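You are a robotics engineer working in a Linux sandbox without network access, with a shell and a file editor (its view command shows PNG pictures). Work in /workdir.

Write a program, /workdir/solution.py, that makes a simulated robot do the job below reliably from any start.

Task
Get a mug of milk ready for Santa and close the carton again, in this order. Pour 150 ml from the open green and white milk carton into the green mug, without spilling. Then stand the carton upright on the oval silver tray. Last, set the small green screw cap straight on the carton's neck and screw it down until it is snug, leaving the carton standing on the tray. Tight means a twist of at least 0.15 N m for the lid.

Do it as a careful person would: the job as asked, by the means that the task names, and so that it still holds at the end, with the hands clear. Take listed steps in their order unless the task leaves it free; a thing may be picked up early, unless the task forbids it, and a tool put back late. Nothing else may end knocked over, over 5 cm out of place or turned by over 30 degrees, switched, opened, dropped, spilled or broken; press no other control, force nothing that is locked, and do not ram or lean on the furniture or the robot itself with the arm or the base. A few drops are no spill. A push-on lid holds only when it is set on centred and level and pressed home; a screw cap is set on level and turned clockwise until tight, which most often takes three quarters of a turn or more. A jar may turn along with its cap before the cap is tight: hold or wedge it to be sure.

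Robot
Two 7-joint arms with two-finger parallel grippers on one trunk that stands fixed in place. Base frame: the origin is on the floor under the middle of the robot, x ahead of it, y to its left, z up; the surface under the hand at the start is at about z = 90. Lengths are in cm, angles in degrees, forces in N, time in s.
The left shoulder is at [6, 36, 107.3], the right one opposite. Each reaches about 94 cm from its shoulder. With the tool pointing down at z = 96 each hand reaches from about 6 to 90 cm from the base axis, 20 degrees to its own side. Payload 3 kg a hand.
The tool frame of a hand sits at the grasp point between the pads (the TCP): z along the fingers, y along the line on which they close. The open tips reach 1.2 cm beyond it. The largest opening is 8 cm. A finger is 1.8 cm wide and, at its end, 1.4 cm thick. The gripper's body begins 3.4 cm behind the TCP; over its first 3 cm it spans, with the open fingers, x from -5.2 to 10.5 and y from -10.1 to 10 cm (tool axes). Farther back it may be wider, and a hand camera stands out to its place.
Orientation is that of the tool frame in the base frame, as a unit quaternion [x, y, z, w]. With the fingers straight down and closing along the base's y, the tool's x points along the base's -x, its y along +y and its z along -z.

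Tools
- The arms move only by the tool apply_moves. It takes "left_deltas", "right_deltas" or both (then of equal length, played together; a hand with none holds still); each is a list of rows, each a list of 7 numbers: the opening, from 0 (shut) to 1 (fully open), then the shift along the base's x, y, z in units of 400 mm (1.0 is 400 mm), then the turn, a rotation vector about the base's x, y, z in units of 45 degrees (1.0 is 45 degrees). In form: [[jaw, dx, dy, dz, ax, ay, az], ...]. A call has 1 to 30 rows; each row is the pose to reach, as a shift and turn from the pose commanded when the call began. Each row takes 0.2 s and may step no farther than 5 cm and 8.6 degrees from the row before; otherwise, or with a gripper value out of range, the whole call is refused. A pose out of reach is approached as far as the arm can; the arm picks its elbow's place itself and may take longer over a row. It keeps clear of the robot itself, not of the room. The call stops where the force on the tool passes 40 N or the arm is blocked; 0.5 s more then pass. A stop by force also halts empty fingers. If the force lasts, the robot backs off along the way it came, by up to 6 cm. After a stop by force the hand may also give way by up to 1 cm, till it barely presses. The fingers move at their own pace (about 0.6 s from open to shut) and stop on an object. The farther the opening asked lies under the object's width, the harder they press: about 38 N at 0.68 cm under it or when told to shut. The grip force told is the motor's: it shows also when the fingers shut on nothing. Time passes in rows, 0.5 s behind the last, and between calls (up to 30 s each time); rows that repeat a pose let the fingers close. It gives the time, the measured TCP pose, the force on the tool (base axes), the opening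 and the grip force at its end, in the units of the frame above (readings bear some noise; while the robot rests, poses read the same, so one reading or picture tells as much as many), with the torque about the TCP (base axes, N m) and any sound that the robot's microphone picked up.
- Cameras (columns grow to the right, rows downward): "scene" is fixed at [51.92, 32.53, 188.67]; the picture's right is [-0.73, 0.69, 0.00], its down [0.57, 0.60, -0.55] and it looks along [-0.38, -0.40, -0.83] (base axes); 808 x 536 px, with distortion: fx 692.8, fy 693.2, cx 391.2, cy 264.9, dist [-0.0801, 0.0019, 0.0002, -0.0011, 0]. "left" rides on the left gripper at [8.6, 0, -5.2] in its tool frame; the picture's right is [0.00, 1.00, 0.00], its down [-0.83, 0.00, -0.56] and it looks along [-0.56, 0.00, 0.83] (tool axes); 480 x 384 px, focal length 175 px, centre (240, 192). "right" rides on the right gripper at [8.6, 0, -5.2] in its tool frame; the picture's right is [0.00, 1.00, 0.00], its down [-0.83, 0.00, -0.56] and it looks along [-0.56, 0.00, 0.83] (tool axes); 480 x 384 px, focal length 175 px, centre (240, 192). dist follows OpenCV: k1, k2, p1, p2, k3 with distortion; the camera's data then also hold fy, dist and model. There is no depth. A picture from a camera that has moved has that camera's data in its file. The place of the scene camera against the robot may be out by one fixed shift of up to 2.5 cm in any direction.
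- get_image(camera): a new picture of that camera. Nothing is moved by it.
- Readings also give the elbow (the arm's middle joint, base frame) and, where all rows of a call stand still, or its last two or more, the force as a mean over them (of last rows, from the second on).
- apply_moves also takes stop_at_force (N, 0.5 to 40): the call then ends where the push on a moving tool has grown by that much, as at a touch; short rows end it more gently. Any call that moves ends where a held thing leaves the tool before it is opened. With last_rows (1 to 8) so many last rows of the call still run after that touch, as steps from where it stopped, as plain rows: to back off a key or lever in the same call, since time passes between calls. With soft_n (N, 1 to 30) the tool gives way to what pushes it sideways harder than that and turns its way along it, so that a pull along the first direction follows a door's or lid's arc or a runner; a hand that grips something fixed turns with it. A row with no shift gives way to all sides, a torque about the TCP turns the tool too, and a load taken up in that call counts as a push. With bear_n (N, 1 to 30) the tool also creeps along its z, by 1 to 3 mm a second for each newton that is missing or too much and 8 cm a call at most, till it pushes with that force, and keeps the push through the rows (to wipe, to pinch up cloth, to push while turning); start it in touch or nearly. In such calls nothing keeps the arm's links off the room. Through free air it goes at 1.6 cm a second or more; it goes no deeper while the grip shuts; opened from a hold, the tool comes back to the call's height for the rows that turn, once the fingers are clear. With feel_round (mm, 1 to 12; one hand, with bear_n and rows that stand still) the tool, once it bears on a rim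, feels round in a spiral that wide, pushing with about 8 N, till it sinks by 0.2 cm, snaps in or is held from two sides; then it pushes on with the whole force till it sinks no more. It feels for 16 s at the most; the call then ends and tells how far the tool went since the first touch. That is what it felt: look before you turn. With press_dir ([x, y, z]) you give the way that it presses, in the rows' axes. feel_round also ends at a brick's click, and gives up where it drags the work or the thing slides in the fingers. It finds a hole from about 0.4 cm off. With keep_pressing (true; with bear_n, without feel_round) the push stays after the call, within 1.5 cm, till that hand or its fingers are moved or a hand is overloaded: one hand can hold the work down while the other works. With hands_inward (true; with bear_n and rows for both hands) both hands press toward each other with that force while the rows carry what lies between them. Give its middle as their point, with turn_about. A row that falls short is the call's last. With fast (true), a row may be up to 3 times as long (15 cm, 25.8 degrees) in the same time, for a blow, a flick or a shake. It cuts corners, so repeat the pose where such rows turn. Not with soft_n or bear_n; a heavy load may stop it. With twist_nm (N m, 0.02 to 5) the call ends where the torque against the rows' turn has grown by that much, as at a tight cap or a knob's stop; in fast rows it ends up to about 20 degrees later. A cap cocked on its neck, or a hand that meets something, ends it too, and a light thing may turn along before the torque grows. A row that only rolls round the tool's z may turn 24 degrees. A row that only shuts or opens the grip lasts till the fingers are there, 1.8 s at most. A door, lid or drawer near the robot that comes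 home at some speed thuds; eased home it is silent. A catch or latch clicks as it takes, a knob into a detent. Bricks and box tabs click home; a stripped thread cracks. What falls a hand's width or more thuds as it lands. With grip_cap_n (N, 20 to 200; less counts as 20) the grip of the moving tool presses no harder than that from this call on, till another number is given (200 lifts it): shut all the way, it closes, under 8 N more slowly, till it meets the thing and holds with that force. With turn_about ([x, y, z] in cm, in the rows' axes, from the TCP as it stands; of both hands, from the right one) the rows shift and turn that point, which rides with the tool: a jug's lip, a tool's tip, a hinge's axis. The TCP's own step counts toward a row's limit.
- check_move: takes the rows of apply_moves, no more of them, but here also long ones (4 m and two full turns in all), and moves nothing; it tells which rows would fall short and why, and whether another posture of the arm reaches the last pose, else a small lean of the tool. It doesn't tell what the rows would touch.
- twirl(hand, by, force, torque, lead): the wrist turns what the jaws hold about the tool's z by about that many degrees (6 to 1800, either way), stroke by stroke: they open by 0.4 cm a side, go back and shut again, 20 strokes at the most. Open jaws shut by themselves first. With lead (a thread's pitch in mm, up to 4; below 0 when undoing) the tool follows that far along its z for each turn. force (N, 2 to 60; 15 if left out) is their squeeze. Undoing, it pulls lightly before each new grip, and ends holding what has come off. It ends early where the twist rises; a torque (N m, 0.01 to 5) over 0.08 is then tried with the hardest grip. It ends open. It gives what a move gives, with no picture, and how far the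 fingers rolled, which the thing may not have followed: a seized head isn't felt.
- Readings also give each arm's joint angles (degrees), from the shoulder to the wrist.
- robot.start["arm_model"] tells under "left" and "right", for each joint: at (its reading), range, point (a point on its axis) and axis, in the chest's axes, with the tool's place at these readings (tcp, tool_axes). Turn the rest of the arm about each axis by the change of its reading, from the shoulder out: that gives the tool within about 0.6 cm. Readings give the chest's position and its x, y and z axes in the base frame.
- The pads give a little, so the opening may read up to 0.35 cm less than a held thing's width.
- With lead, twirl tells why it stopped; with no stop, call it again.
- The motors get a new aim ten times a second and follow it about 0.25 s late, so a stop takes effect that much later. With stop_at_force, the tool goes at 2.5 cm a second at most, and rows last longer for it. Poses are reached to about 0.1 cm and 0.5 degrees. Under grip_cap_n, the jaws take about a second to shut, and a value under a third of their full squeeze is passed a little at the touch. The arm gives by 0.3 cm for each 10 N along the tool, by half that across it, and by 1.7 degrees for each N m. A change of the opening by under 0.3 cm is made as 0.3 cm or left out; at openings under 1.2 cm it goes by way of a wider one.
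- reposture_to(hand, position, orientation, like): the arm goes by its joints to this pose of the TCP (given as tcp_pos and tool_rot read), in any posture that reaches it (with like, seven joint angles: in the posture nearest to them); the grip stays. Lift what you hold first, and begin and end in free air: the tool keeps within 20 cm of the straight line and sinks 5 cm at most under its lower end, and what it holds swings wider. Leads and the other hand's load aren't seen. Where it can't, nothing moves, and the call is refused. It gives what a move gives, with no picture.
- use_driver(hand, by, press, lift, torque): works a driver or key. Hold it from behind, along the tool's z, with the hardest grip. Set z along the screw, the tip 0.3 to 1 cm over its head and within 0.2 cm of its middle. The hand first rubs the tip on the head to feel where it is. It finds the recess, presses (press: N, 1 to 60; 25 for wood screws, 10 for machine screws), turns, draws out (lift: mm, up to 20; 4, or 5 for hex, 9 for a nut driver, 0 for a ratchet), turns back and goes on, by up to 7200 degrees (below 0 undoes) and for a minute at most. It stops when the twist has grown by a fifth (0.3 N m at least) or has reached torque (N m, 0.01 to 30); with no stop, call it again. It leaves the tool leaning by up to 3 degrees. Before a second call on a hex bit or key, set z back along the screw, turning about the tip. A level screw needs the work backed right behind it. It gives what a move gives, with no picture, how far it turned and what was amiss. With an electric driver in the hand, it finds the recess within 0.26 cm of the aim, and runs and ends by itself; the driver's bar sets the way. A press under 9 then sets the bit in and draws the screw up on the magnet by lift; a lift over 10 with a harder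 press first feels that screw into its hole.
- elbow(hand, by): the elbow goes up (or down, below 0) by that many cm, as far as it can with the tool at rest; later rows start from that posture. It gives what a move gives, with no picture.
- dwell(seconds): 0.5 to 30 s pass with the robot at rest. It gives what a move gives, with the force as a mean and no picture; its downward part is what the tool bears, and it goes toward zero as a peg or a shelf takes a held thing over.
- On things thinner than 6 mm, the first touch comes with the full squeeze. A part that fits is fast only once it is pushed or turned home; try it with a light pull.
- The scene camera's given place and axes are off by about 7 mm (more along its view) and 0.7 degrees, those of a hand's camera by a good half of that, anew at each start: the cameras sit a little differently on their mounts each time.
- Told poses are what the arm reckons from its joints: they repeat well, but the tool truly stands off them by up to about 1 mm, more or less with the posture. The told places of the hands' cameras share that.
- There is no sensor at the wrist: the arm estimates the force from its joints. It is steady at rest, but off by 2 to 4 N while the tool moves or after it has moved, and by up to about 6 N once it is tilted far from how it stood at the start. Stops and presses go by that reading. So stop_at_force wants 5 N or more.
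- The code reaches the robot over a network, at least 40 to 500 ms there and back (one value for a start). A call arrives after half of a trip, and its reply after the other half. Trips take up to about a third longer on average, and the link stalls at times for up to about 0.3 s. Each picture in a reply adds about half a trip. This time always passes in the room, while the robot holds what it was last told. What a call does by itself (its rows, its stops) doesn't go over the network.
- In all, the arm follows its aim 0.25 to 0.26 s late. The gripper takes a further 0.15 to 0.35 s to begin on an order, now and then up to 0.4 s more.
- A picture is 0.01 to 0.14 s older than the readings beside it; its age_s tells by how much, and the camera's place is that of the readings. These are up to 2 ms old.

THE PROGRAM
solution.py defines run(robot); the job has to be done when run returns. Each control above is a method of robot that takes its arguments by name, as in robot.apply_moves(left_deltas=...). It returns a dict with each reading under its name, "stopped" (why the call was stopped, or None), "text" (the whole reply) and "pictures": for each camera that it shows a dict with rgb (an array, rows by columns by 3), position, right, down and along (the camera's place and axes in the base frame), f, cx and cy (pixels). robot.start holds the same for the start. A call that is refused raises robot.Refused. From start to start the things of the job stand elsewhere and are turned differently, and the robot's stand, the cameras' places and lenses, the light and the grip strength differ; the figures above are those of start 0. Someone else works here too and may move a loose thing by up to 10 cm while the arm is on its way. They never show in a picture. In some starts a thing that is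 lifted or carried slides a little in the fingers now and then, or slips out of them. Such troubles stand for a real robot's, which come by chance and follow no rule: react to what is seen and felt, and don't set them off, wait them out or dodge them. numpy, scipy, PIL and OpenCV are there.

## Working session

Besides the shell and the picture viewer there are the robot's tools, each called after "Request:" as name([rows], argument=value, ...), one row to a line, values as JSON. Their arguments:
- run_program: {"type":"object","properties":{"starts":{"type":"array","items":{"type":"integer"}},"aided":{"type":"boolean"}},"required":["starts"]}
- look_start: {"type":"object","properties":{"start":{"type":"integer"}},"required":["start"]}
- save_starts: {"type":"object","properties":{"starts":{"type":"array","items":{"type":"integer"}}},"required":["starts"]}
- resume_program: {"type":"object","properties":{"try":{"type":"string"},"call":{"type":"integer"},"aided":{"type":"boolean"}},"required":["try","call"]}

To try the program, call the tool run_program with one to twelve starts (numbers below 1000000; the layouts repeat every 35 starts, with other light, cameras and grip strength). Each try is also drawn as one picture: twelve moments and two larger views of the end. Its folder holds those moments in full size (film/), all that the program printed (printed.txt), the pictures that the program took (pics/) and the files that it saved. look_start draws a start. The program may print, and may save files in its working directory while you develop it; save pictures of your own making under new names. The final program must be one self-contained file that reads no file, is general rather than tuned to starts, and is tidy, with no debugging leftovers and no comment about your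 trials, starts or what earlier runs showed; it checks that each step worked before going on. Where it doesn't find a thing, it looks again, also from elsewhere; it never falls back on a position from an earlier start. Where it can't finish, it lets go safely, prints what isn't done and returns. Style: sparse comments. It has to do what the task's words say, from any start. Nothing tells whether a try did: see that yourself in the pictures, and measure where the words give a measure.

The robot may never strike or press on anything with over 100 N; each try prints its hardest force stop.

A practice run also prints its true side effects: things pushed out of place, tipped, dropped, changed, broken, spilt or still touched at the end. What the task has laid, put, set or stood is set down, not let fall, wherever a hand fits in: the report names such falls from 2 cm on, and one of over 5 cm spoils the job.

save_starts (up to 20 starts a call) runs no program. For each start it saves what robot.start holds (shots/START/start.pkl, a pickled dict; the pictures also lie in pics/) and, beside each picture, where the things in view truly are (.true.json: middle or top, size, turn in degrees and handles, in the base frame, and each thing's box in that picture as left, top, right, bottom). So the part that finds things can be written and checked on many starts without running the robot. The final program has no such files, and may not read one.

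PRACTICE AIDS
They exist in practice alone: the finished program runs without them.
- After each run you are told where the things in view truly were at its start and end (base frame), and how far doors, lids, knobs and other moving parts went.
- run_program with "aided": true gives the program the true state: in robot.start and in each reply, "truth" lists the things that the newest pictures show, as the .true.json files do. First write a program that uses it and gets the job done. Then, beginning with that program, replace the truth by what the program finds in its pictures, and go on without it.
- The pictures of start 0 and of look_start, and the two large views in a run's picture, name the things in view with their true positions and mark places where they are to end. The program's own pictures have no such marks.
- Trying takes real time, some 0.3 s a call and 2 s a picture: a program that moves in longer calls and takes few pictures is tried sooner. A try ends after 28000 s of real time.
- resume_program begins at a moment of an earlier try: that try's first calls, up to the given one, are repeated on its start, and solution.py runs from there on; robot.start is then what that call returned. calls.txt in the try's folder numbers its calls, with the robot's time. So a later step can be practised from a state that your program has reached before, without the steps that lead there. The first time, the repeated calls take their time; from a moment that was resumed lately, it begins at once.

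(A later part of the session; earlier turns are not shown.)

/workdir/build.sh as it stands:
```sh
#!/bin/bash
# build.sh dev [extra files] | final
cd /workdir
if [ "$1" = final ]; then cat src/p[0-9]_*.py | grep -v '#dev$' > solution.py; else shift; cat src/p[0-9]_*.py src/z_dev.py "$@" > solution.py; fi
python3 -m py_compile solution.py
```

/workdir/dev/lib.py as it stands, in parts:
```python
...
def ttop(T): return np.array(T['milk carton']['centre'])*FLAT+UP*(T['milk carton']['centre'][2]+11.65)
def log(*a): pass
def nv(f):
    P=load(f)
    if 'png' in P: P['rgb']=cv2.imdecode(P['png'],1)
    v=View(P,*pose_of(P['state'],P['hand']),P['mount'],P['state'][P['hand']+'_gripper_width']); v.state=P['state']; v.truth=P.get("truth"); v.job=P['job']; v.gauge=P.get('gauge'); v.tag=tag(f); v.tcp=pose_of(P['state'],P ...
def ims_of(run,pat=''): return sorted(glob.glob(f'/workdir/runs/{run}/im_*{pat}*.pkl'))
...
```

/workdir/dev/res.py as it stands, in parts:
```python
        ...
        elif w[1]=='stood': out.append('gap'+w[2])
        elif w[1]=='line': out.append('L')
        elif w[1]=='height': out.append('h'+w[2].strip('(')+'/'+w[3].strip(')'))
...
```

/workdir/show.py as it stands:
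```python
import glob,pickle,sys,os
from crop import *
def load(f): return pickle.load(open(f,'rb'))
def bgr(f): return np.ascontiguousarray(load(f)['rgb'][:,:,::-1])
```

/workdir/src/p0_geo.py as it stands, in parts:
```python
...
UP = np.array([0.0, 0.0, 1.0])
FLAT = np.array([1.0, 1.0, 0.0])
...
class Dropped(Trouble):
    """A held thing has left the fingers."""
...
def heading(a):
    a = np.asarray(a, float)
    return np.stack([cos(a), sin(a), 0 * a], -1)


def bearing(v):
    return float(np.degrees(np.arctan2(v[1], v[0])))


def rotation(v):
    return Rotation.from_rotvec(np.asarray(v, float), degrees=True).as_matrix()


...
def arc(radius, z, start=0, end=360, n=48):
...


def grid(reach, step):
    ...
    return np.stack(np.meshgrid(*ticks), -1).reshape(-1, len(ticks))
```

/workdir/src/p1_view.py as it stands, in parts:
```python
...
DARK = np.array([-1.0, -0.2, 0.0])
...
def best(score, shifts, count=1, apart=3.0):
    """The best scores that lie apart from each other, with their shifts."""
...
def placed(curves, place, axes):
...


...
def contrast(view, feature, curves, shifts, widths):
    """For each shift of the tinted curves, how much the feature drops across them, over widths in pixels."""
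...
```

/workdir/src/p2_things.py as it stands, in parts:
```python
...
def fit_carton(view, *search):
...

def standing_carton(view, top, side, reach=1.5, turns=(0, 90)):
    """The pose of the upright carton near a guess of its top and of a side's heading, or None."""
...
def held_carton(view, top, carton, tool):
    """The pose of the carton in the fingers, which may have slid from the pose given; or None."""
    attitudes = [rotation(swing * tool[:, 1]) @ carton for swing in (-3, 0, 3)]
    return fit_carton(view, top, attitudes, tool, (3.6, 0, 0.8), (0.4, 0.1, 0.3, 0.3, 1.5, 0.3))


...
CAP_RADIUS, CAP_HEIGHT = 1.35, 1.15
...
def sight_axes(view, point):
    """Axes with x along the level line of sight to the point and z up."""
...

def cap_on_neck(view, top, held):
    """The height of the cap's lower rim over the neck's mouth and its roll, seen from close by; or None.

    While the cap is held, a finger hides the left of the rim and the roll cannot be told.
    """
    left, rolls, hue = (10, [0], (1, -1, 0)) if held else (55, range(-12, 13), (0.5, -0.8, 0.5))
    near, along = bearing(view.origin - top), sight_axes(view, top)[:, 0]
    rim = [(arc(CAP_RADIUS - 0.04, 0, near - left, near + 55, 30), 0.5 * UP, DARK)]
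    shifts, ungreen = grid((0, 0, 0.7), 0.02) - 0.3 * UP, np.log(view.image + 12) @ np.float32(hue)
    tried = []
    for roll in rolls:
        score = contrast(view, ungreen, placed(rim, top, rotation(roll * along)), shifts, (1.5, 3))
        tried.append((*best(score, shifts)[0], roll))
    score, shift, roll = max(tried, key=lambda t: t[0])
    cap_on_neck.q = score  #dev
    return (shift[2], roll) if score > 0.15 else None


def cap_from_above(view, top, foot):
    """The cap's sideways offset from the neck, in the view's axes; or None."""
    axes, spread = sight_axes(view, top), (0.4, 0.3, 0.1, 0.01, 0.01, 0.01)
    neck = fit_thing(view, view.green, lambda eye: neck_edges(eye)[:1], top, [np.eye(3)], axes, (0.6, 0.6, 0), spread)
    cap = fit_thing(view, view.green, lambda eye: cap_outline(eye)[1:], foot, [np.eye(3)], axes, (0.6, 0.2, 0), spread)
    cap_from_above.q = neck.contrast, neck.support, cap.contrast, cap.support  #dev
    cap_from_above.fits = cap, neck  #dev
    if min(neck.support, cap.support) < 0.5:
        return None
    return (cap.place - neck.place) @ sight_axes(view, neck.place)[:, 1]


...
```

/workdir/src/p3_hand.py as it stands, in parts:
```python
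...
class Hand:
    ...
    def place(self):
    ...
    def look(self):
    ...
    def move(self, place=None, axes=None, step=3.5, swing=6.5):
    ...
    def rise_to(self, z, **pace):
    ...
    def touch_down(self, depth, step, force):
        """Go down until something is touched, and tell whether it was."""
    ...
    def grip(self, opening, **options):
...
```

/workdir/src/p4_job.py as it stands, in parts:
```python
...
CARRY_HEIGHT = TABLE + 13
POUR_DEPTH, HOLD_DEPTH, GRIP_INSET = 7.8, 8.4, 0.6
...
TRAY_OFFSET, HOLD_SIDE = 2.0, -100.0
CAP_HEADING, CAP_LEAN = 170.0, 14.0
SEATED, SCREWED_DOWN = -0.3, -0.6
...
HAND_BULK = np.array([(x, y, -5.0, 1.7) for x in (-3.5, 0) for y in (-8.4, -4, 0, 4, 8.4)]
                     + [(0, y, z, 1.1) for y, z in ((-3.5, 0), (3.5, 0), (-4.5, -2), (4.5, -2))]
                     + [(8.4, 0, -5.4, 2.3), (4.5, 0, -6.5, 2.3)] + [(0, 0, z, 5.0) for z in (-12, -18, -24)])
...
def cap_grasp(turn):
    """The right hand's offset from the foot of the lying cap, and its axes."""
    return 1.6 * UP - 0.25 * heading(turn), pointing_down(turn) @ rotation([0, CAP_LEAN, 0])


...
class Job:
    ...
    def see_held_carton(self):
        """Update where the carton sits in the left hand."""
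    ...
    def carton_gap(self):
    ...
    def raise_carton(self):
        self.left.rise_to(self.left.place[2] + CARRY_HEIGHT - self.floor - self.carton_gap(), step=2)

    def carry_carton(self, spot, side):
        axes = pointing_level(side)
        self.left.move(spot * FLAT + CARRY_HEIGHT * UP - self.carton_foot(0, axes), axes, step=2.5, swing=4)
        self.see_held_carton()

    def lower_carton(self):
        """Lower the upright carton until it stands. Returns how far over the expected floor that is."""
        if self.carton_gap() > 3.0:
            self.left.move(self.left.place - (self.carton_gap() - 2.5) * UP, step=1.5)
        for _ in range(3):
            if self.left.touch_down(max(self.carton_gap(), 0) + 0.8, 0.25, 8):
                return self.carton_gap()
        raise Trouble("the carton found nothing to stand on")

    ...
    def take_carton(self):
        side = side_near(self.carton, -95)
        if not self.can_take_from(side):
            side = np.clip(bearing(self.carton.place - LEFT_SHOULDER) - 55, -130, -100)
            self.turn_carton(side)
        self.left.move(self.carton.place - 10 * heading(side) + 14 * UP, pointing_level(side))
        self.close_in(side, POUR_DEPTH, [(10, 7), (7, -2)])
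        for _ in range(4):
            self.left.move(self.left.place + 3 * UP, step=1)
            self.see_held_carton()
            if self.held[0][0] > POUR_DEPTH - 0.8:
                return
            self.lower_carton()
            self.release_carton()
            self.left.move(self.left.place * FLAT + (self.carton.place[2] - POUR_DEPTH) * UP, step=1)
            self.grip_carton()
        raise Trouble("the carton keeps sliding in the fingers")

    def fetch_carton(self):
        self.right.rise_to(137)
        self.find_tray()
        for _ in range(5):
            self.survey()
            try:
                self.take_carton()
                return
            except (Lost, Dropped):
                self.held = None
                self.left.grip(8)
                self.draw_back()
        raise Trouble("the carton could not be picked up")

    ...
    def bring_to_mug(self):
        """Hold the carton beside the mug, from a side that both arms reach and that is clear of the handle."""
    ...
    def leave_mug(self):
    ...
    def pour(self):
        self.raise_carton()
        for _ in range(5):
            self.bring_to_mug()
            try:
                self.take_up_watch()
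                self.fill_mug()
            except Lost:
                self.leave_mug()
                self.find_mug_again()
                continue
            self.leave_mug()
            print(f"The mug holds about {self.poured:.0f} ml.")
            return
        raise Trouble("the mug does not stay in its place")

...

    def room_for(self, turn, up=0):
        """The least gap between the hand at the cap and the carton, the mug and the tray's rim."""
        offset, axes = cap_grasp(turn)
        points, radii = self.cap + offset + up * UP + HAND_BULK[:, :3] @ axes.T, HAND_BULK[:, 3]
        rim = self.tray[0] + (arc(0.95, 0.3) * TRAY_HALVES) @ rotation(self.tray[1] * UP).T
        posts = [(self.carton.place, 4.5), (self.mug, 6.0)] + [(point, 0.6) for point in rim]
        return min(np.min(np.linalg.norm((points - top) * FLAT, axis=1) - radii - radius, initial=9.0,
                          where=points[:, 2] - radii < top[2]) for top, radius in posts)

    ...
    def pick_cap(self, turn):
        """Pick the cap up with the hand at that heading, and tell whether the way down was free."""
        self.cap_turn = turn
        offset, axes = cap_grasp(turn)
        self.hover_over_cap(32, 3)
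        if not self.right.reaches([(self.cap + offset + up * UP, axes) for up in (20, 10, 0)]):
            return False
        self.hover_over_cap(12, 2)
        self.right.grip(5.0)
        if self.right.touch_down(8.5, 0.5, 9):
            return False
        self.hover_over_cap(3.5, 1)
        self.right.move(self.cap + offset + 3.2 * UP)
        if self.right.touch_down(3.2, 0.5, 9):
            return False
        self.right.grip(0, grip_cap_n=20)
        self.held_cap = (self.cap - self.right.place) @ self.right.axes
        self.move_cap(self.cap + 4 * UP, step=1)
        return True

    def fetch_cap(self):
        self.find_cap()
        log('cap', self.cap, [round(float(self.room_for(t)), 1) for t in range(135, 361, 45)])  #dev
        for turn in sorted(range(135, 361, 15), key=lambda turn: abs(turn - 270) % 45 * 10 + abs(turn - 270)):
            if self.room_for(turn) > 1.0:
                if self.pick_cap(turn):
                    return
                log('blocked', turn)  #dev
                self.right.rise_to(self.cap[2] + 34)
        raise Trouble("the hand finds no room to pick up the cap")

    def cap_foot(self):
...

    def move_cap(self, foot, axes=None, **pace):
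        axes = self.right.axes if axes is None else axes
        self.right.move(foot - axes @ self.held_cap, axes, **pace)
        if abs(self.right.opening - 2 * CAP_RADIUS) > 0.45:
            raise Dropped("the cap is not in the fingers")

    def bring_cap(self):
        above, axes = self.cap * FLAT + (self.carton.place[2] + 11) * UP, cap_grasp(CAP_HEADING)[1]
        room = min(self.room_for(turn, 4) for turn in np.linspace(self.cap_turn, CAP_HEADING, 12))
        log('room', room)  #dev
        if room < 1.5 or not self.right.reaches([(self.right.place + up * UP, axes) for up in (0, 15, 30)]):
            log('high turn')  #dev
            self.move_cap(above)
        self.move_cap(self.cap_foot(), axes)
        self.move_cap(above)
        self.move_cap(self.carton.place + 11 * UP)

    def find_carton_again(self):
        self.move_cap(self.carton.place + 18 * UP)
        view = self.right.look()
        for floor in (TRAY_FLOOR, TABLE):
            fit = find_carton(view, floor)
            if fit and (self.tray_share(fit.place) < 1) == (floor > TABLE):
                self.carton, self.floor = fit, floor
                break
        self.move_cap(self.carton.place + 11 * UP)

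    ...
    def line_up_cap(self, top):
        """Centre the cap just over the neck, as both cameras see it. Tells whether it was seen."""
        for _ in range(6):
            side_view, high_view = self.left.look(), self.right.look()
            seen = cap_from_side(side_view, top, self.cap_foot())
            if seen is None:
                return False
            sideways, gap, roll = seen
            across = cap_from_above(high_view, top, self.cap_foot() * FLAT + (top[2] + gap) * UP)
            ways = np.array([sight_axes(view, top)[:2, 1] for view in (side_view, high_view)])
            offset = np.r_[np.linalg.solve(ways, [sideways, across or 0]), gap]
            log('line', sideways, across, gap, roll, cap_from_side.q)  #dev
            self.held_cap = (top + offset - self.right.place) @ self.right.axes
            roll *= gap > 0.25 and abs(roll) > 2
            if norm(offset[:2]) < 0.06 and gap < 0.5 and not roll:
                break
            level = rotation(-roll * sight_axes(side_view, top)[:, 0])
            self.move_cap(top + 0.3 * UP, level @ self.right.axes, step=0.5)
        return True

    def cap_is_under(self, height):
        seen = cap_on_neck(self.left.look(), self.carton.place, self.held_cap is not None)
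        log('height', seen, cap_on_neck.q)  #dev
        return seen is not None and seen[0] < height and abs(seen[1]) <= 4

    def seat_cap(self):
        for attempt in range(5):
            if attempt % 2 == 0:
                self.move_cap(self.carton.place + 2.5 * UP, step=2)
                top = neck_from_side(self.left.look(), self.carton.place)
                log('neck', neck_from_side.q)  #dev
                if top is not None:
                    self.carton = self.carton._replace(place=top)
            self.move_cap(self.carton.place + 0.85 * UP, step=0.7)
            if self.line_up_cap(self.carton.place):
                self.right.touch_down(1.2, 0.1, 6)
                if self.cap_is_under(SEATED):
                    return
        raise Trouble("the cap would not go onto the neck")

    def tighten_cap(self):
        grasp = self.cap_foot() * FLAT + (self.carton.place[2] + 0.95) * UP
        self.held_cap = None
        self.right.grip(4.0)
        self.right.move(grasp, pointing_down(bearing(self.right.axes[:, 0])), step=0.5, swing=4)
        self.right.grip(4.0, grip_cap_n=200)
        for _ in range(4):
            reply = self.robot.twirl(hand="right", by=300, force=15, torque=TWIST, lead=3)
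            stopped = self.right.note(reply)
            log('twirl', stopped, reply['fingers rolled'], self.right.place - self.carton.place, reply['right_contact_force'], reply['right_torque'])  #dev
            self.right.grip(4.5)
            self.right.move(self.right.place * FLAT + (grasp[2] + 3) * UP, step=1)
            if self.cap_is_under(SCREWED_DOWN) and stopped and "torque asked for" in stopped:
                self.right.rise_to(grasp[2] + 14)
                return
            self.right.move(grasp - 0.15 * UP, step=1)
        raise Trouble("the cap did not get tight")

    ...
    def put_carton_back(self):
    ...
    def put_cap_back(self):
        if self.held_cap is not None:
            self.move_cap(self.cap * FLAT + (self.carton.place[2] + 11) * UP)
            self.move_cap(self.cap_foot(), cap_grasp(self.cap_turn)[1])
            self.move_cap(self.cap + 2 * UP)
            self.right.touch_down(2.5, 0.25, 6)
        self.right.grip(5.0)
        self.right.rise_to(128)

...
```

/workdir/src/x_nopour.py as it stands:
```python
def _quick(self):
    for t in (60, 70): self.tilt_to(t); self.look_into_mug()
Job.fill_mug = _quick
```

```bash
cd /workdir; cp -r src src_bak_041; python3 - <<'E'
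p='src/p4_job.py'; s=open(p).read()
def rep(a,b):
    global s
    assert s.count(a)==1,(s.count(a),a)
    s=s.replace(a,b)
rep("return 1.6 * UP - 0.25 * heading(turn)","return 1.48 * UP + 0.1 * heading(turn)")
rep("CAP_HEADING, CAP_LEAN = 170.0, 14.0","CAP_HEADING, PICK_HEADING, CAP_LEAN, CAP_CLEARANCE = 170.0, 210.0, 14.0, 7.0")
rep("((-3.5, 0), (3.5, 0), (-4.5, -2), (4.5, -2))","((-2.9, 0), (2.9, 0), (-3.6, -2), (3.6, -2))")
rep("def room_for(self, turn, up=0):","def room_for(self, turn):")
rep("self.cap + offset + up * UP + HAND_BULK","self.cap + offset + HAND_BULK")
rep('''        self.right.grip(5.0)
        if self.right.touch_down(8.5''','''        self.right.grip(4.2)
        if self.right.touch_down(8.5''')
rep('''        self.move_cap(self.cap + 4 * UP, step=1)
        return True
''','''        self.expect_cap()
        return True
''')
rep("sorted(range(135, 361, 15), key=lambda turn: abs(turn - 270) % 45 * 10 + abs(turn - 270))","sorted(range(135, 361, 15), key=lambda turn: abs(turn - PICK_HEADING - 1))")
rep("for t in range(135, 361, 45)])","for t in range(165, 271, 15)])")
rep('''    def move_cap(self, foot, axes=None, **pace):
        axes = self.right.axes if axes is None else axes
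        self.right.move(foot - axes @ self.held_cap, axes, **pace)
        if abs(self.right.opening - 2 * CAP_RADIUS) > 0.45:
            raise Dropped("the cap is not in the fingers")
''','''    def expect_cap(self):
        if abs(self.right.opening - 2 * CAP_RADIUS) > 0.45:
            raise Dropped("the cap is not in the fingers")

    def move_cap(self, foot, axes=None, **pace):
        axes = self.right.axes if axes is None else axes
        self.right.move(foot - axes @ self.held_cap, axes, **pace)
        self.expect_cap()
''')
a=s.index("    def bring_cap(self):"); b=s.index("    def find_carton_again")
s=s[:a]+'''    def bring_cap(self):
        above = self.carton.place + CAP_CLEARANCE * UP
        self.move_cap(self.cap * FLAT + above[2] * UP)
        self.move_cap(above, cap_grasp(CAP_HEADING)[1])

'''+s[b:]
rep('''                break
        self.move_cap(self.carton.place + 11 * UP)''','''                break
        self.move_cap(self.carton.place + CAP_CLEARANCE * UP)''')
rep('''            self.move_cap(self.cap * FLAT + (self.carton.place[2] + 11) * UP)
            self.move_cap(self.cap_foot(), cap_grasp(self.cap_turn)[1])
''','''            self.move_cap(self.cap * FLAT + self.cap_foot()[2] * UP, cap_grasp(self.cap_turn)[1])
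''')
rep('''            self.right.touch_down(2.5, 0.25, 6)
        self.right.grip(5.0)''','''            self.right.touch_down(2.5, 0.25, 6)
        self.right.grip(4.2)''')
rep('''    def cap_is_under(self, height):
        seen = cap_on_neck(self.left.look(), self.carton.place, self.held_cap is not None)
        log('height', seen, cap_on_neck.q)  #dev
        return seen is not None and seen[0] < height and abs(seen[1]) <= 4

''','')
rep('''                if self.cap_is_under(SEATED):
                    return
''','''                log('height', (self.cap_foot()[2] - self.carton.place[2], 0))  #dev
                if self.cap_foot()[2] - self.carton.place[2] < SEATED:
                    return
''')
rep('''    def tighten_cap(self):
''','''    def cap_is_down(self):
        seen = cap_on_neck(self.left.look(), self.carton.place)
        log('height', seen, cap_on_neck.q)  #dev
        return seen is not None and seen[0] < SCREWED_DOWN and abs(seen[1]) <= 4

    def tighten_cap(self):
''')
rep("self.cap_is_under(SCREWED_DOWN)","self.cap_is_down()")
# carton
rep('''        if self.carton_gap() > 3.0:
            self.left.move(self.left.place - (self.carton_gap() - 2.5) * UP, step=1.5)
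''','''        if self.carton_gap() > 3.0 and self.left.touch_down(self.carton_gap() - 2.5, 0.5, 15):
            return self.carton_gap()
''')
rep('''        self.left.rise_to(self.left.place[2] + CARRY_HEIGHT - self.floor - self.carton_gap(), step=2)
''','''        self.left.rise_to(self.left.place[2] + CARRY_HEIGHT - self.floor - self.carton_gap(), step=2)
        self.see_held_carton()

    def has_slid(self, by):
        return self.held[0][0] < POUR_DEPTH - by
''')
rep('''        for _ in range(4):
            self.left.move(self.left.place + 3 * UP, step=1)
            self.see_held_carton()
            if self.held[0][0] > POUR_DEPTH - 0.8:
                return
            self.lower_carton()
''','''        for _ in range(6):
            self.left.move(self.left.place + 3 * UP, step=1)
            self.see_held_carton()
            if not self.has_slid(0.8):
                self.raise_carton()
                if not self.has_slid(1.5):
                    return
            self.lower_carton()
''')
rep('''        self.raise_carton()
        for _ in range(5):
            self.bring_to_mug()
            try:
''','''        for _ in range(5):
            self.bring_to_mug()
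            try:
                if self.has_slid(3):
                    self.leave_mug()
                    self.put_carton_back()
                    self.fetch_carton()
                    continue
''')
open(p,'w').write(s)

p='src/p2_things.py'; s=open(p).read()
rep('''    return fit_carton(view, top, attitudes, tool, (3.6, 0, 0.8), (0.4, 0.1, 0.3, 0.3, 1.5, 0.3))
''','''    for slide in (0, 4, 6):
        fit = fit_carton(view, top - slide * tool[:, 0], attitudes, tool, (3.6, 0, 0.8), (0.4, 0.1, 0.3, 0.3, 1.5, 0.3))
        if fit:
            return fit
    return None
''')
a=s.index("def cap_on_neck"); b=s.index("def cap_from_above")
s=s[:a]+'''def cap_on_neck(view, top):
    """The height of the cap's lower rim over the neck's mouth and its roll, seen from close by; or None."""
    near, along = bearing(view.origin - top), sight_axes(view, top)[:, 0]
    rim = [(arc(CAP_RADIUS - 0.04, 0, near - 55, near + 55, 30), 0.5 * UP, DARK)]
    shifts, ungreen = grid((0, 0, 0.7), 0.02) - 0.3 * UP, np.log(view.image + 12) @ np.float32([0.5, -0.8, 0.5])
    tried = []
    for roll in range(-12, 13):
        score = contrast(view, ungreen, placed(rim, top, rotation(roll * along)), shifts, (1.5, 3))
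        tried.append((*best(score, shifts)[0], roll))
    score, shift, roll = max(tried, key=lambda t: t[0])
    cap_on_neck.q = score  #dev
    return (shift[2], roll) if score > 0.15 else None


'''+s[b:]
open(p,'w').write(s)
E
cat > /tmp/a.py <<'E'
exec(open('/workdir/dev/lib.py').read())
import time
for f in ims_of('041_start2','see_held')+ims_of('028_start108','see_held'):
    v=nv(f); p,R=v.tcp; m,A=v.job['held']; t=time.time()
    fit=held_carton(v,p+R@m,R@A,R); print(v.tag,m,fit and ((fit.place-p)@R,(R.T@fit.axes)[:,2]),fit_carton.q,round(time.time()-t,2))
E
python3 /tmp/a.py
```

```text
041s2/007 [7.865 0.026 0.603] (array([5.122, 0.001, 0.818]), array([ 1.   ,  0.   , -0.019])) (np.float64(0.7863146991966742), np.float64(0.6410256410256411)) 0.06
041s2/008 [7.831 0.01  1.18 ] (array([7.623, 0.024, 0.606]), array([ 1.   , -0.001, -0.005])) (np.float64(0.671418101202245), np.float64(0.6046511627906976)) 0.06
041s2/009 [7.623 0.024 0.606] (array([1.247, 0.017, 0.482]), array([ 0.998, -0.   , -0.064])) (np.float64(0.953374195294302), np.float64(0.8589743589743589)) 0.12
041s2/015 [7.623 0.024 0.606] (array([0.675, 0.002, 0.519]), array([ 1.   , -0.001, -0.008])) (np.float64(0.9571992421150207), np.float64(0.8676470588235294)) 0.11
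041s2/017 [7.623 0.024 0.606] (array([ 0.617, -0.002,  0.526]), array([ 1.   , -0.001, -0.024])) (np.float64(0.9368392139673233), np.float64(0.8367346938775511)) 0.09
041s2/018 [7.623 0.024 0.606] (array([1.136, 0.025, 0.41 ]), array([ 1.   , -0.001, -0.031])) (np.float64(0.8890872570440109), np.float64(0.84375)) 0.11
028s108/010 [7.793 0.06  0.553] (array([7.796, 0.042, 0.561]), array([1.   , 0.003, 0.002])) (np.float64(0.7043658752333034), np.float64(0.7325581395348837)) 0.06
028s108/011 [7.796 0.045 0.561] (array([7.792, 0.023, 0.562]), array([1.   , 0.001, 0.002])) (np.float64(0.651657532200316), np.float64(0.8372093023255814)) 0.07
028s108/017 [7.792 0.017 0.559] (array([ 7.659, -0.004,  1.024]), array([ 0.998, -0.001,  0.056])) (np.float64(0.620146298315376), np.float64(0.7586206896551724)) 0.06
028s108/019 [7.493 0.025 1.064] (array([ 7.658, -0.003,  1.029]), array([ 0.998, -0.002,  0.057])) (np.float64(0.6182822580723202), np.float64(0.7011494252873564)) 0.05
```

```bash
cd /workdir; python3 - <<'E'
p='src/p4_job.py'; s=open(p).read()
def rep(a,b):
    global s
    assert s.count(a)==1,(s.count(a),a)
    s=s.replace(a,b)
rep('''            try:
                if self.has_slid(3):
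                    self.leave_mug()
                    self.put_carton_back()
                    self.fetch_carton()
                    continue
''','''            if self.has_slid(3):
                self.leave_mug()
                self.put_carton_back()
                self.fetch_carton()
                continue
            try:
''')
open(p,'w').write(s)
p='dev/res.py'; s=open(p).read()
s=s.replace("elif w[1]=='line': out.append('L')","elif w[1]=='line': out.append('L'+('' if out[-1][0]=='L' else w[4]))\n        elif w[1]=='cap': out.append('room'+w[-5])")
open(p,'w').write(s)
E
./build.sh dev src/x_nopour.py
```

```text
(no output)
```

Request:
run_program(starts=[17,121,2,183,200,202,171,175,163,167,201,203], aided=true)

```text
start 17: the program ran to its end; ended at 213 s after 108 calls; force stops 0; side effects: none; picture: runs/046_start17/film.png
truly, at the start (base frame, cm): milk carton middle [34.9, -3.3, 101.6], turned 128.0 degrees; mug middle [36.1, 16.3, 94.7], turned -137.0 degrees; silver tray middle [32.4, -43.8, 91.7], turned -80.0 degrees; table lamp middle [34.9, -64.8, 107.5], turned -90.0 degrees
truly, at the end (base frame, cm): milk carton middle [31.9, -41.6, 103.6], turned 170.0 degrees; mug middle [36.1, 16.3, 94.7], turned -137.0 degrees; silver tray middle [32.4, -43.8, 91.7], turned -80.0 degrees; lid middle [31.9, -41.6, 115.1], turned -54.0 degrees; berry sprig middle [45.9, -18.5, 92.7], turned -80.0 degrees; table lamp middle [34.9, -64.8, 107.5], turned -90.0 degrees; left sideboard drawer middle [47.2, -3.6, 76.1], slid to 0.0 (shut 0.0, open 34.0)
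truly, parts that move: left sideboard drawer slides from 0 (shut) to 340 (open) mm: 0 at the start, 0 to 0 on the way, 0 at the end; wide sideboard drawer slides from 0 (shut) to 340 (open) mm: 0 at the start, 0 to 0 on the way, 0 at the end
The mug holds about 0 ml.
Done.

start 121: the program ran to its end; ended at 238 s after 114 calls; force stops 0; side effects: none; picture: runs/046_start121/film.png
truly, at the start (base frame, cm): milk carton middle [26.6, -1.0, 101.6], turned 101.0 degrees; mug middle [32.9, 12.5, 94.7], turned 160.0 degrees; silver tray middle [27.4, -38.8, 91.7], turned -80.0 degrees; table lamp middle [29.9, -59.8, 107.5], turned -90.0 degrees; fir garland middle [58.2, -45.2, 103.3], turned -90.0 degrees
truly, at the end (base frame, cm): milk carton middle [27.0, -36.5, 103.6], turned 80.0 degrees; mug middle [32.9, 12.5, 94.7], turned 160.0 degrees; silver tray middle [27.4, -38.8, 91.7], turned -80.0 degrees; lid middle [27.0, -36.5, 115.0], turned -55.0 degrees; berry sprig middle [40.9, -13.5, 92.7], turned -80.0 degrees; table lamp middle [29.9, -59.8, 107.5], turned -90.0 degrees; left sideboard drawer middle [42.2, 1.4, 76.1], slid to 0.0 (shut 0.0, open 34.0)
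truly, parts that move: left sideboard drawer slides from 0 (shut) to 340 (open) mm: 0 at the start, 0 to 0 on the way, 0 at the end; wide sideboard drawer slides from 0 (shut) to 340 (open) mm: 0 at the start, 0 to 0 on the way, 0 at the end
The mug holds about 0 ml.
Done.

start 2: the program ran to its end; ended at 213 s after 113 calls; force stops 0; side effects: none; picture: runs/046_start2/film.png
truly, at the start (base frame, cm): milk carton middle [29.0, -1.3, 101.6], turned -6.0 degrees; mug middle [29.0, 16.4, 94.7], turned 119.0 degrees; silver tray middle [27.4, -38.8, 91.7], turned -80.0 degrees; fir garland middle [58.2, -45.2, 103.3], turned -90.0 degrees; table lamp middle [29.9, -59.8, 107.5], turned -90.0 degrees
truly, at the end (base frame, cm): milk carton middle [26.9, -36.1, 103.6], turned -10.0 degrees; silver tray middle [27.4, -38.8, 91.7], turned -80.0 degrees; lid middle [26.9, -36.1, 115.0], turned -39.0 degrees; berry sprig middle [40.9, -13.5, 92.7], turned -80.0 degrees; table lamp middle [29.9, -59.8, 107.5], turned -90.0 degrees
truly, parts that move: left sideboard drawer slides from 0 (shut) to 340 (open) mm: 0 at the start, 0 to 0 on the way, 0 at the end
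The mug holds about 0 ml.
Done.

start 183: the program ran to its end; ended at 198 s after 113 calls; force stops 0; side effects: none; picture: runs/046_start183/film.png
truly, at the start (base frame, cm): milk carton middle [30.0, -3.0, 101.6], turned -90.0 degrees; mug middle [30.0, 11.8, 94.7], turned 55.0 degrees; silver tray middle [27.4, -33.8, 91.7], turned -80.0 degrees; fir garland middle [58.2, -40.2, 103.3], turned -90.0 degrees; table lamp middle [29.9, -54.8, 107.5], turned -90.0 degrees
truly, at the end (base frame, cm): milk carton middle [27.0, -31.7, 103.6], turned -100.0 degrees; mug middle [30.9, 2.9, 94.7], turned 43.0 degrees; silver tray middle [27.4, -33.8, 91.7], turned -80.0 degrees; lid middle [27.0, -31.7, 115.0], turned -70.0 degrees; berry sprig middle [40.9, -8.5, 92.7], turned -80.0 degrees; table lamp middle [29.9, -54.8, 107.5], turned -90.0 degrees; left sideboard drawer middle [42.2, 6.4, 76.1], slid to 0.0 (shut 0.0, open 34.0)
truly, parts that move: left sideboard drawer slides from 0 (shut) to 340 (open) mm: 0 at the start, 0 to 0 on the way, 0 at the end; wide sideboard drawer slides from 0 (shut) to 340 (open) mm: 0 at the start, 0 to 0 on the way, 0 at the end
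The mug holds about 0 ml.
Done.

start 200: the program ran to its end; ended at 223 s after 106 calls; force stops 0; side effects: none; picture: runs/046_start200/film.png
truly, at the start (base frame, cm): milk carton middle [32.5, -13.5, 101.6], turned 54.0 degrees; mug middle [35.9, 1.2, 94.7], turned 17.0 degrees; silver tray middle [32.4, -43.8, 91.7], turned -80.0 degrees; table lamp middle [34.9, -64.8, 107.5], turned -90.0 degrees; berry sprig middle [45.9, -18.5, 92.7], turned -80.0 degrees; fir garland middle [63.2, -50.2, 103.3], turned -90.0 degrees
truly, at the end (base frame, cm): milk carton middle [31.8, -41.2, 103.6], turned 80.0 degrees; mug middle [35.9, 1.2, 94.7], turned 17.0 degrees; silver tray middle [32.4, -43.8, 91.7], turned -80.0 degrees; lid middle [31.8, -41.2, 115.1], turned -53.0 degrees; berry sprig middle [45.9, -18.5, 92.7], turned -80.0 degrees; table lamp middle [34.9, -64.8, 107.5], turned -90.0 degrees; left sideboard drawer middle [47.2, -3.6, 76.1], slid to 0.0 (shut 0.0, open 34.0)
truly, parts that move: left sideboard drawer slides from 0 (shut) to 340 (open) mm: 0 at the start, 0 to 0 on the way, 0 at the end
The mug holds about 0 ml.
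Done.

start 202: the program ran to its end; ended at 221 s after 100 calls; force stops 0; side effects: none; picture: runs/046_start202/film.png
truly, at the start (base frame, cm): milk carton middle [32.2, -3.8, 101.6], turned -169.0 degrees; mug middle [26.3, 17.2, 94.7], turned 84.0 degrees; silver tray middle [27.4, -43.8, 91.7], turned -80.0 degrees; table lamp middle [29.9, -64.8, 107.5], turned -90.0 degrees; berry sprig middle [40.9, -18.5, 92.7], turned -80.0 degrees; fir garland middle [58.2, -50.2, 103.3], turned -90.0 degrees
truly, at the end (base frame, cm): milk carton middle [26.8, -41.7, 103.6], turned 170.0 degrees; mug middle [26.3, 17.2, 94.7], turned 84.0 degrees; silver tray middle [27.4, -43.8, 91.7], turned -80.0 degrees; lid middle [26.8, -41.7, 115.0], turned -53.0 degrees; berry sprig middle [40.9, -18.5, 92.7], turned -80.0 degrees; table lamp middle [29.9, -64.8, 107.5], turned -90.0 degrees; left sideboard drawer middle [42.2, -3.6, 76.1], slid to 0.0 (shut 0.0, open 34.0)
truly, parts that move: left sideboard drawer slides from 0 (shut) to 340 (open) mm: 0 at the start, 0 to 0 on the way, 0 at the end; wide sideboard drawer slides from 0 (shut) to 340 (open) mm: 0 at the start, 0 to 0 on the way, 0 at the end
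The mug holds about 0 ml.
Done.

start 171: the program ran to its end; ended at 188 s after 97 calls; force stops 0; side effects: none; picture: runs/046_start171/film.png
truly, at the start (base frame, cm): milk carton middle [30.2, -6.4, 101.6], turned 0.0 degrees; mug middle [33.7, 8.7, 94.7], turned -74.0 degrees; silver tray middle [27.4, -38.8, 91.7], turned -80.0 degrees; fir garland middle [58.2, -45.2, 103.3], turned -90.0 degrees; table lamp middle [29.9, -59.8, 107.5], turned -90.0 degrees; berry sprig middle [40.9, -13.5, 92.7], turned -80.0 degrees
truly, at the end (base frame, cm): milk carton middle [26.9, -36.4, 103.6], turned -10.0 degrees; mug middle [33.7, 8.7, 94.7], turned -74.0 degrees; silver tray middle [27.4, -38.8, 91.7], turned -80.0 degrees; lid middle [26.9, -36.4, 115.1], turned -40.0 degrees; berry sprig middle [40.9, -13.5, 92.7], turned -80.0 degrees; table lamp middle [29.9, -59.8, 107.5], turned -90.0 degrees; left sideboard drawer middle [42.2, 1.4, 76.1], slid to 0.0 (shut 0.0, open 34.0)
truly, parts that move: left sideboard drawer slides from 0 (shut) to 340 (open) mm: 0 at the start, 0 to 0 on the way, 0 at the end; wide sideboard drawer slides from 0 (shut) to 340 (open) mm: 0 at the start, 0 to 0 on the way, 0 at the end
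The mug holds about 0 ml.
Done.

start 175: the program ran to its end; ended at 204 s after 100 calls; force stops 0; side effects: none; picture: runs/046_start175/film.png
truly, at the start (base frame, cm): milk carton middle [29.7, -10.9, 101.6], turned 177.0 degrees; mug middle [25.9, 17.8, 94.7], turned 55.0 degrees; silver tray middle [27.4, -38.8, 91.7], turned -80.0 degrees; table lamp middle [29.9, -59.8, 107.5], turned -90.0 degrees; berry sprig middle [40.9, -13.5, 92.7], turned -80.0 degrees; fir garland middle [58.2, -45.2, 103.3], turned -90.0 degrees
truly, at the end (base frame, cm): milk carton middle [26.8, -36.4, 103.6], turned 170.0 degrees; mug middle [25.9, 17.8, 94.7], turned 55.0 degrees; silver tray middle [27.4, -38.8, 91.7], turned -80.0 degrees; lid middle [26.8, -36.4, 115.1], turned -39.0 degrees; berry sprig middle [40.9, -13.5, 92.7], turned -80.0 degrees; table lamp middle [29.9, -59.8, 107.5], turned -90.0 degrees
truly, parts that move: left sideboard drawer slides from 0 (shut) to 340 (open) mm: 0 at the start, 0 to 0 on the way, 0 at the end
The mug holds about 0 ml.
Done.

start 163: the program ran to its end; ended at 193 s after 97 calls; force stops 0; side effects: none; picture: runs/046_start163/film.png
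truly, at the start (base frame, cm): milk carton middle [25.9, -9.6, 101.6], turned 136.0 degrees; mug middle [33.4, 18.4, 94.7], turned -173.0 degrees; silver tray middle [27.4, -38.8, 91.7], turned -80.0 degrees; table lamp middle [29.9, -59.8, 107.5], turned -90.0 degrees; berry sprig middle [40.9, -13.5, 92.7], turned -80.0 degrees; fir garland middle [58.2, -45.2, 103.3], turned -90.0 degrees
truly, at the end (base frame, cm): milk carton middle [26.9, -36.1, 103.6], turned 170.0 degrees; mug middle [33.4, 18.4, 94.7], turned -173.0 degrees; silver tray middle [27.4, -38.8, 91.7], turned -80.0 degrees; lid middle [26.9, -36.1, 115.1], turned -40.0 degrees; berry sprig middle [40.9, -13.5, 92.7], turned -80.0 degrees; table lamp middle [29.9, -59.8, 107.5], turned -90.0 degrees; left sideboard drawer middle [42.2, 1.4, 76.1], slid to 0.0 (shut 0.0, open 34.0)
truly, parts that move: left sideboard drawer slides from 0 (shut) to 340 (open) mm: 0 at the start, 0 to 0 on the way, 0 at the end; wide sideboard drawer slides from 0 (shut) to 340 (open) mm: 0 at the start, 0 to 0 on the way, 0 at the end
The mug holds about 0 ml.
Done.

start 167: the program ran to its end; ended at 195 s after 96 calls; force stops 0; side effects: none; picture: runs/046_start167/film.png
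truly, at the start (base frame, cm): milk carton middle [32.2, -3.8, 101.6], turned -169.0 degrees; mug middle [26.3, 17.2, 94.7], turned 84.0 degrees; silver tray middle [27.4, -43.8, 91.7], turned -80.0 degrees; berry sprig middle [40.9, -18.5, 92.7], turned -80.0 degrees; fir garland middle [58.2, -50.2, 103.3], turned -90.0 degrees; lid middle [26.0, -23.0, 90.5], turned -90.0 degrees; table lamp middle [29.9, -64.8, 107.5], turned -90.0 degrees
truly, at the end (base frame, cm): milk carton middle [27.0, -41.3, 103.6], turned 170.0 degrees; mug middle [26.3, 17.2, 94.7], turned 84.0 degrees; silver tray middle [27.4, -43.8, 91.7], turned -80.0 degrees; lid middle [27.0, -41.3, 115.0], turned -54.0 degrees; berry sprig middle [40.9, -18.5, 92.7], turned -80.0 degrees; table lamp middle [29.9, -64.8, 107.5], turned -90.0 degrees; left sideboard drawer middle [42.2, -3.6, 76.1], slid to 0.0 (shut 0.0, open 34.0)
truly, parts that move: left sideboard drawer slides from 0 (shut) to 340 (open) mm: 0 at the start, 0 to 0 on the way, 0 at the end; wide sideboard drawer slides from 0 (shut) to 340 (open) mm: 0 at the start, 0 to 0 on the way, 0 at the end
The mug holds about 0 ml.
Done.

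start 201: the program ran to its end; ended at 213 s after 108 calls; force stops 0; side effects: none; picture: runs/046_start201/film.png
truly, at the start (base frame, cm): milk carton middle [29.9, -16.1, 101.6], turned 12.0 degrees; mug middle [36.3, -3.8, 94.7], turned 95.0 degrees; silver tray middle [32.4, -43.8, 91.7], turned -80.0 degrees; table lamp middle [34.9, -64.8, 107.5], turned -90.0 degrees; berry sprig middle [45.9, -18.5, 92.7], turned -80.0 degrees; lid middle [31.0, -23.0, 90.5], turned -90.0 degrees
truly, at the end (base frame, cm): milk carton middle [31.8, -41.2, 103.6], turned -11.0 degrees; mug middle [36.3, -3.8, 94.7], turned 95.0 degrees; silver tray middle [32.4, -43.8, 91.7], turned -80.0 degrees; lid middle [31.8, -41.2, 115.0], turned -40.0 degrees; berry sprig middle [45.9, -18.5, 92.7], turned -80.0 degrees; table lamp middle [34.9, -64.8, 107.5], turned -90.0 degrees; left sideboard drawer middle [47.2, -3.6, 76.1], slid to 0.0 (shut 0.0, open 34.0)
truly, parts that move: left sideboard drawer slides from 0 (shut) to 340 (open) mm: 0 at the start, 0 to 0 on the way, 0 at the end; wide sideboard drawer slides from 0 (shut) to 340 (open) mm: 0 at the start, 0 to 0 on the way, 0 at the end
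The mug holds about 0 ml.
Done.

start 203: the program ran to its end; ended at 193 s after 108 calls; force stops 0; side effects: none; picture: runs/046_start203/film.png
truly, at the start (base frame, cm): milk carton middle [27.7, -4.4, 101.6], turned 125.0 degrees; mug middle [32.1, 18.7, 94.7], turned 138.0 degrees; silver tray middle [27.4, -33.8, 91.7], turned -80.0 degrees; fir garland middle [58.2, -40.2, 103.3], turned -90.0 degrees; table lamp middle [29.9, -54.8, 107.5], turned -90.0 degrees; berry sprig middle [40.9, -8.5, 92.7], turned -80.0 degrees
truly, at the end (base frame, cm): milk carton middle [27.0, -31.4, 103.6], turned 170.0 degrees; mug middle [32.1, 18.7, 94.7], turned 138.0 degrees; silver tray middle [27.4, -33.8, 91.7], turned -80.0 degrees; lid middle [27.0, -31.4, 115.0], turned -53.0 degrees; berry sprig middle [40.9, -8.5, 92.7], turned -80.0 degrees; table lamp middle [29.9, -54.8, 107.5], turned -90.0 degrees
truly, parts that move: left sideboard drawer slides from 0 (shut) to 340 (open) mm: 0 at the start, 0 to 0 on the way, 0 at the end
The mug holds about 0 ml.
Done.
```

```bash
cd /workdir; python3 dev/res.py 046 | cut -c1-330; grep -h " cap \[" runs/046*/log.txt | cut -c1-100; cat > /tmp/a.py <<'E'
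exec(open('/workdir/dev/lib.py').read())
for d in sorted(glob.glob('runs/046*')):
    fs=ims_of(d[5:],'hover')[2:3]
    for f in fs:
        S=load(f)['state']; print(d[5:],S['right_tcp_pos'],S['right_elbow'],S['right_joint angles'][3],end=' ')
    v=nv(ims_of(d[5:],'close_carton.steady')[0]); c=v.job['carton']; fit=standing_carton(v,c[0],bearing(c[1][:,0])); print(np.round(fit_carton.q,2), fit and fit.place-ttop(v.truth))
E
python3 /tmp/a.py
```

```text
2 side-105/0 !take_up_watch Lost('the mug ..') side-96/0 tray0.55 gap-0.16 tray0.62 room1.10 L0.56 L h-0.49/0 twOK243 h-0.80/0
17 slid[7.25,0.05,0.68] side-107/0 slid[6.94,0.01,0.72] tray0.69 slid[6.51,0.03,0.71] gap-0.08 tray0.72 room0.80 L0.66 L h-0.40/0 twOK254 h-0.76/0
121 slid[5.87,0.03,0.54] slid[7.79,0.02,0.15] side-102/0 tray0.55 gap-0.06 tray0.57 room1.00 L0.71 L h-0.41/0 twOK242 h-0.78/0
163 side-109/0 tray0.55 gap0.04 tray0.60 room1.00 L0.82 L h-0.49/0 twOK252 h-0.76/0
167 side-105/0 tray0.60 gap-0.01 tray0.70 room0.90 L0.73 L h-0.42/0 twOK277 h-0.72/0
171 side-100/0 tray0.56 gap-0.08 tray0.59 room1.00 L0.68 L h-0.45/0 twOK242 h-0.76/0
175 side-106/0 tray0.57 gap-0.17 tray0.60 room1.00 L0.62 L L h-0.43/0 twOK252 h-0.74/1
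183 side-106/-6 !take_up_watch Lost('the mug ..') side-107/-15 tray0.52 gap-0.05 tray0.50 room-1.10 L0.76 L h-0.40/0 twOK257 h-0.76/1
200 slid[,5.57,-0.03,0.5,] side-85/6 tray0.64 gap0.03 tray0.72 room1.00 L0.80 L L h-0.46/0 twOK253 h-0.76/1
201 side-88/0 tray0.68 gap-0.08 tray0.73 room1.00 L0.63 L h-0.58/0 twOK253 h-0.82/0
202 side-105/0 slid[7.04,0.04,0.84] tray0.60 gap-0.11 tray0.63 room0.90 L0.47 L L h-0.42/0 twOK272 h-0.76/1
203 side-107/0 tray0.52 gap-0.06 tray0.47 room0.40 L0.52 L h-0.45/0 twOK258 h-0.76/0
138.7 cap [ 25.88 -18.08  90.  ] (-0.00 0.00 0.30 1.00 1.70 2.40 3.10 3.80)
95.6 cap [ 25.91 -18.07  90.  ] (-0.10 0.10 0.30 1.00 1.70 2.40 3.20 3.70)
95.8 cap [ 25.94 -23.19  90.  ] (-0.10 -0.00 0.30 0.90 1.70 2.30 3.10 3.70)
120.6 cap [ 31.04 -23.19  90.  ] (-0.10 -0.20 0.30 0.80 1.60 2.20 3.00 3.60)
94.3 cap [ 25.91 -18.    90.  ] (0.00 0.10 0.40 1.00 1.80 2.40 3.20 3.80)
101.8 cap [ 25.82 -18.08  90.  ] (0.00 0.10 0.40 1.00 1.80 2.40 3.20 3.80)
114.0 cap [ 25.97 -13.04  90.  ] (-0.60 -1.20 -1.90 -1.10 0.90 1.60 1.50 1.60)
125.1 cap [ 25.94 -18.13  90.  ] (0.10 0.20 0.40 1.10 1.80 2.50 3.20 3.90)
115.5 cap [ 30.83 -22.92  90.  ] (0.00 -0.00 0.40 1.00 1.70 2.40 3.10 3.70)
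116.3 cap [ 30.87 -23.15  90.  ] (-0.00 0.10 0.30 1.00 1.70 2.40 3.10 3.80)
109.9 cap [ 25.8 -23.2  90. ] (-0.00 -0.00 0.30 0.90 1.70 2.30 3.10 3.70)
108.1 cap [ 25.98 -13.07  90.  ] (-0.90 -0.70 -0.30 0.40 1.00 1.80 2.50 2.60)
046_start121 [25.93, -18.03, 95.01] [-5.2, -38.01, 137.89] 166.6 [0.95 0.94] [ 0.174 -0.002 -0.096]
046_start163 [25.89, -18.02, 94.9] [-5.31, -37.6, 137.89] 166.8 [0.94 0.84] [ 0.163 -0.078 -0.107]
046_start167 [26.02, -23.05, 94.99] [-8.31, -39.29, 136.49] 171.7 [0.92 0.96] [ 0.041 -0.012 -0.096]
046_start17 [30.98, -22.95, 94.91] [-2.52, -37.7, 138.82] 165.2 [0.95 0.83] [ 0.056 -0.045 -0.081]
046_start171 [25.99, -18.04, 94.97] [-5.59, -37.28, 137.79] 166.6 [0.94 0.97] [ 0.175 -0.029 -0.09 ]
046_start175 [26.04, -18.05, 94.97] [-5.39, -37.31, 137.89] 166.4 [0.94 0.94] [ 0.133 -0.118 -0.106]
046_start183 [25.98, -12.97, 95.03] [-2.27, -36.21, 138.91] 160.9 [0.95 0.94] [ 0.083 -0.077 -0.084]
046_start2 [25.9, -18.09, 94.99] [-6.4, -36.3, 137.5] 166.5 [0.9  0.86] [ 0.067 -0.033 -0.1  ]
046_start200 [30.86, -23.04, 94.9] [-3.71, -35.88, 138.49] 165.4 [0.95 0.88] [ 0.087  0.078 -0.068]
046_start201 [30.98, -23.05, 95.04] [-3.1, -36.01, 138.71] 164.6 [0.93 0.76] [ 0.036 -0.048 -0.089]
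046_start202 [25.86, -23.06, 95.0] [-9.89, -37.41, 135.81] 171.8 [0.93 0.94] [ 0.066  0.017 -0.088]
046_start203 [25.94, -13.0, 94.95] [-3.3, -34.91, 138.56] 160.5 [0.94 0.81] [ 0.079 -0.05  -0.092]
```

```bash
cd /workdir; ./build.sh dev
```

```text
(no output)
```

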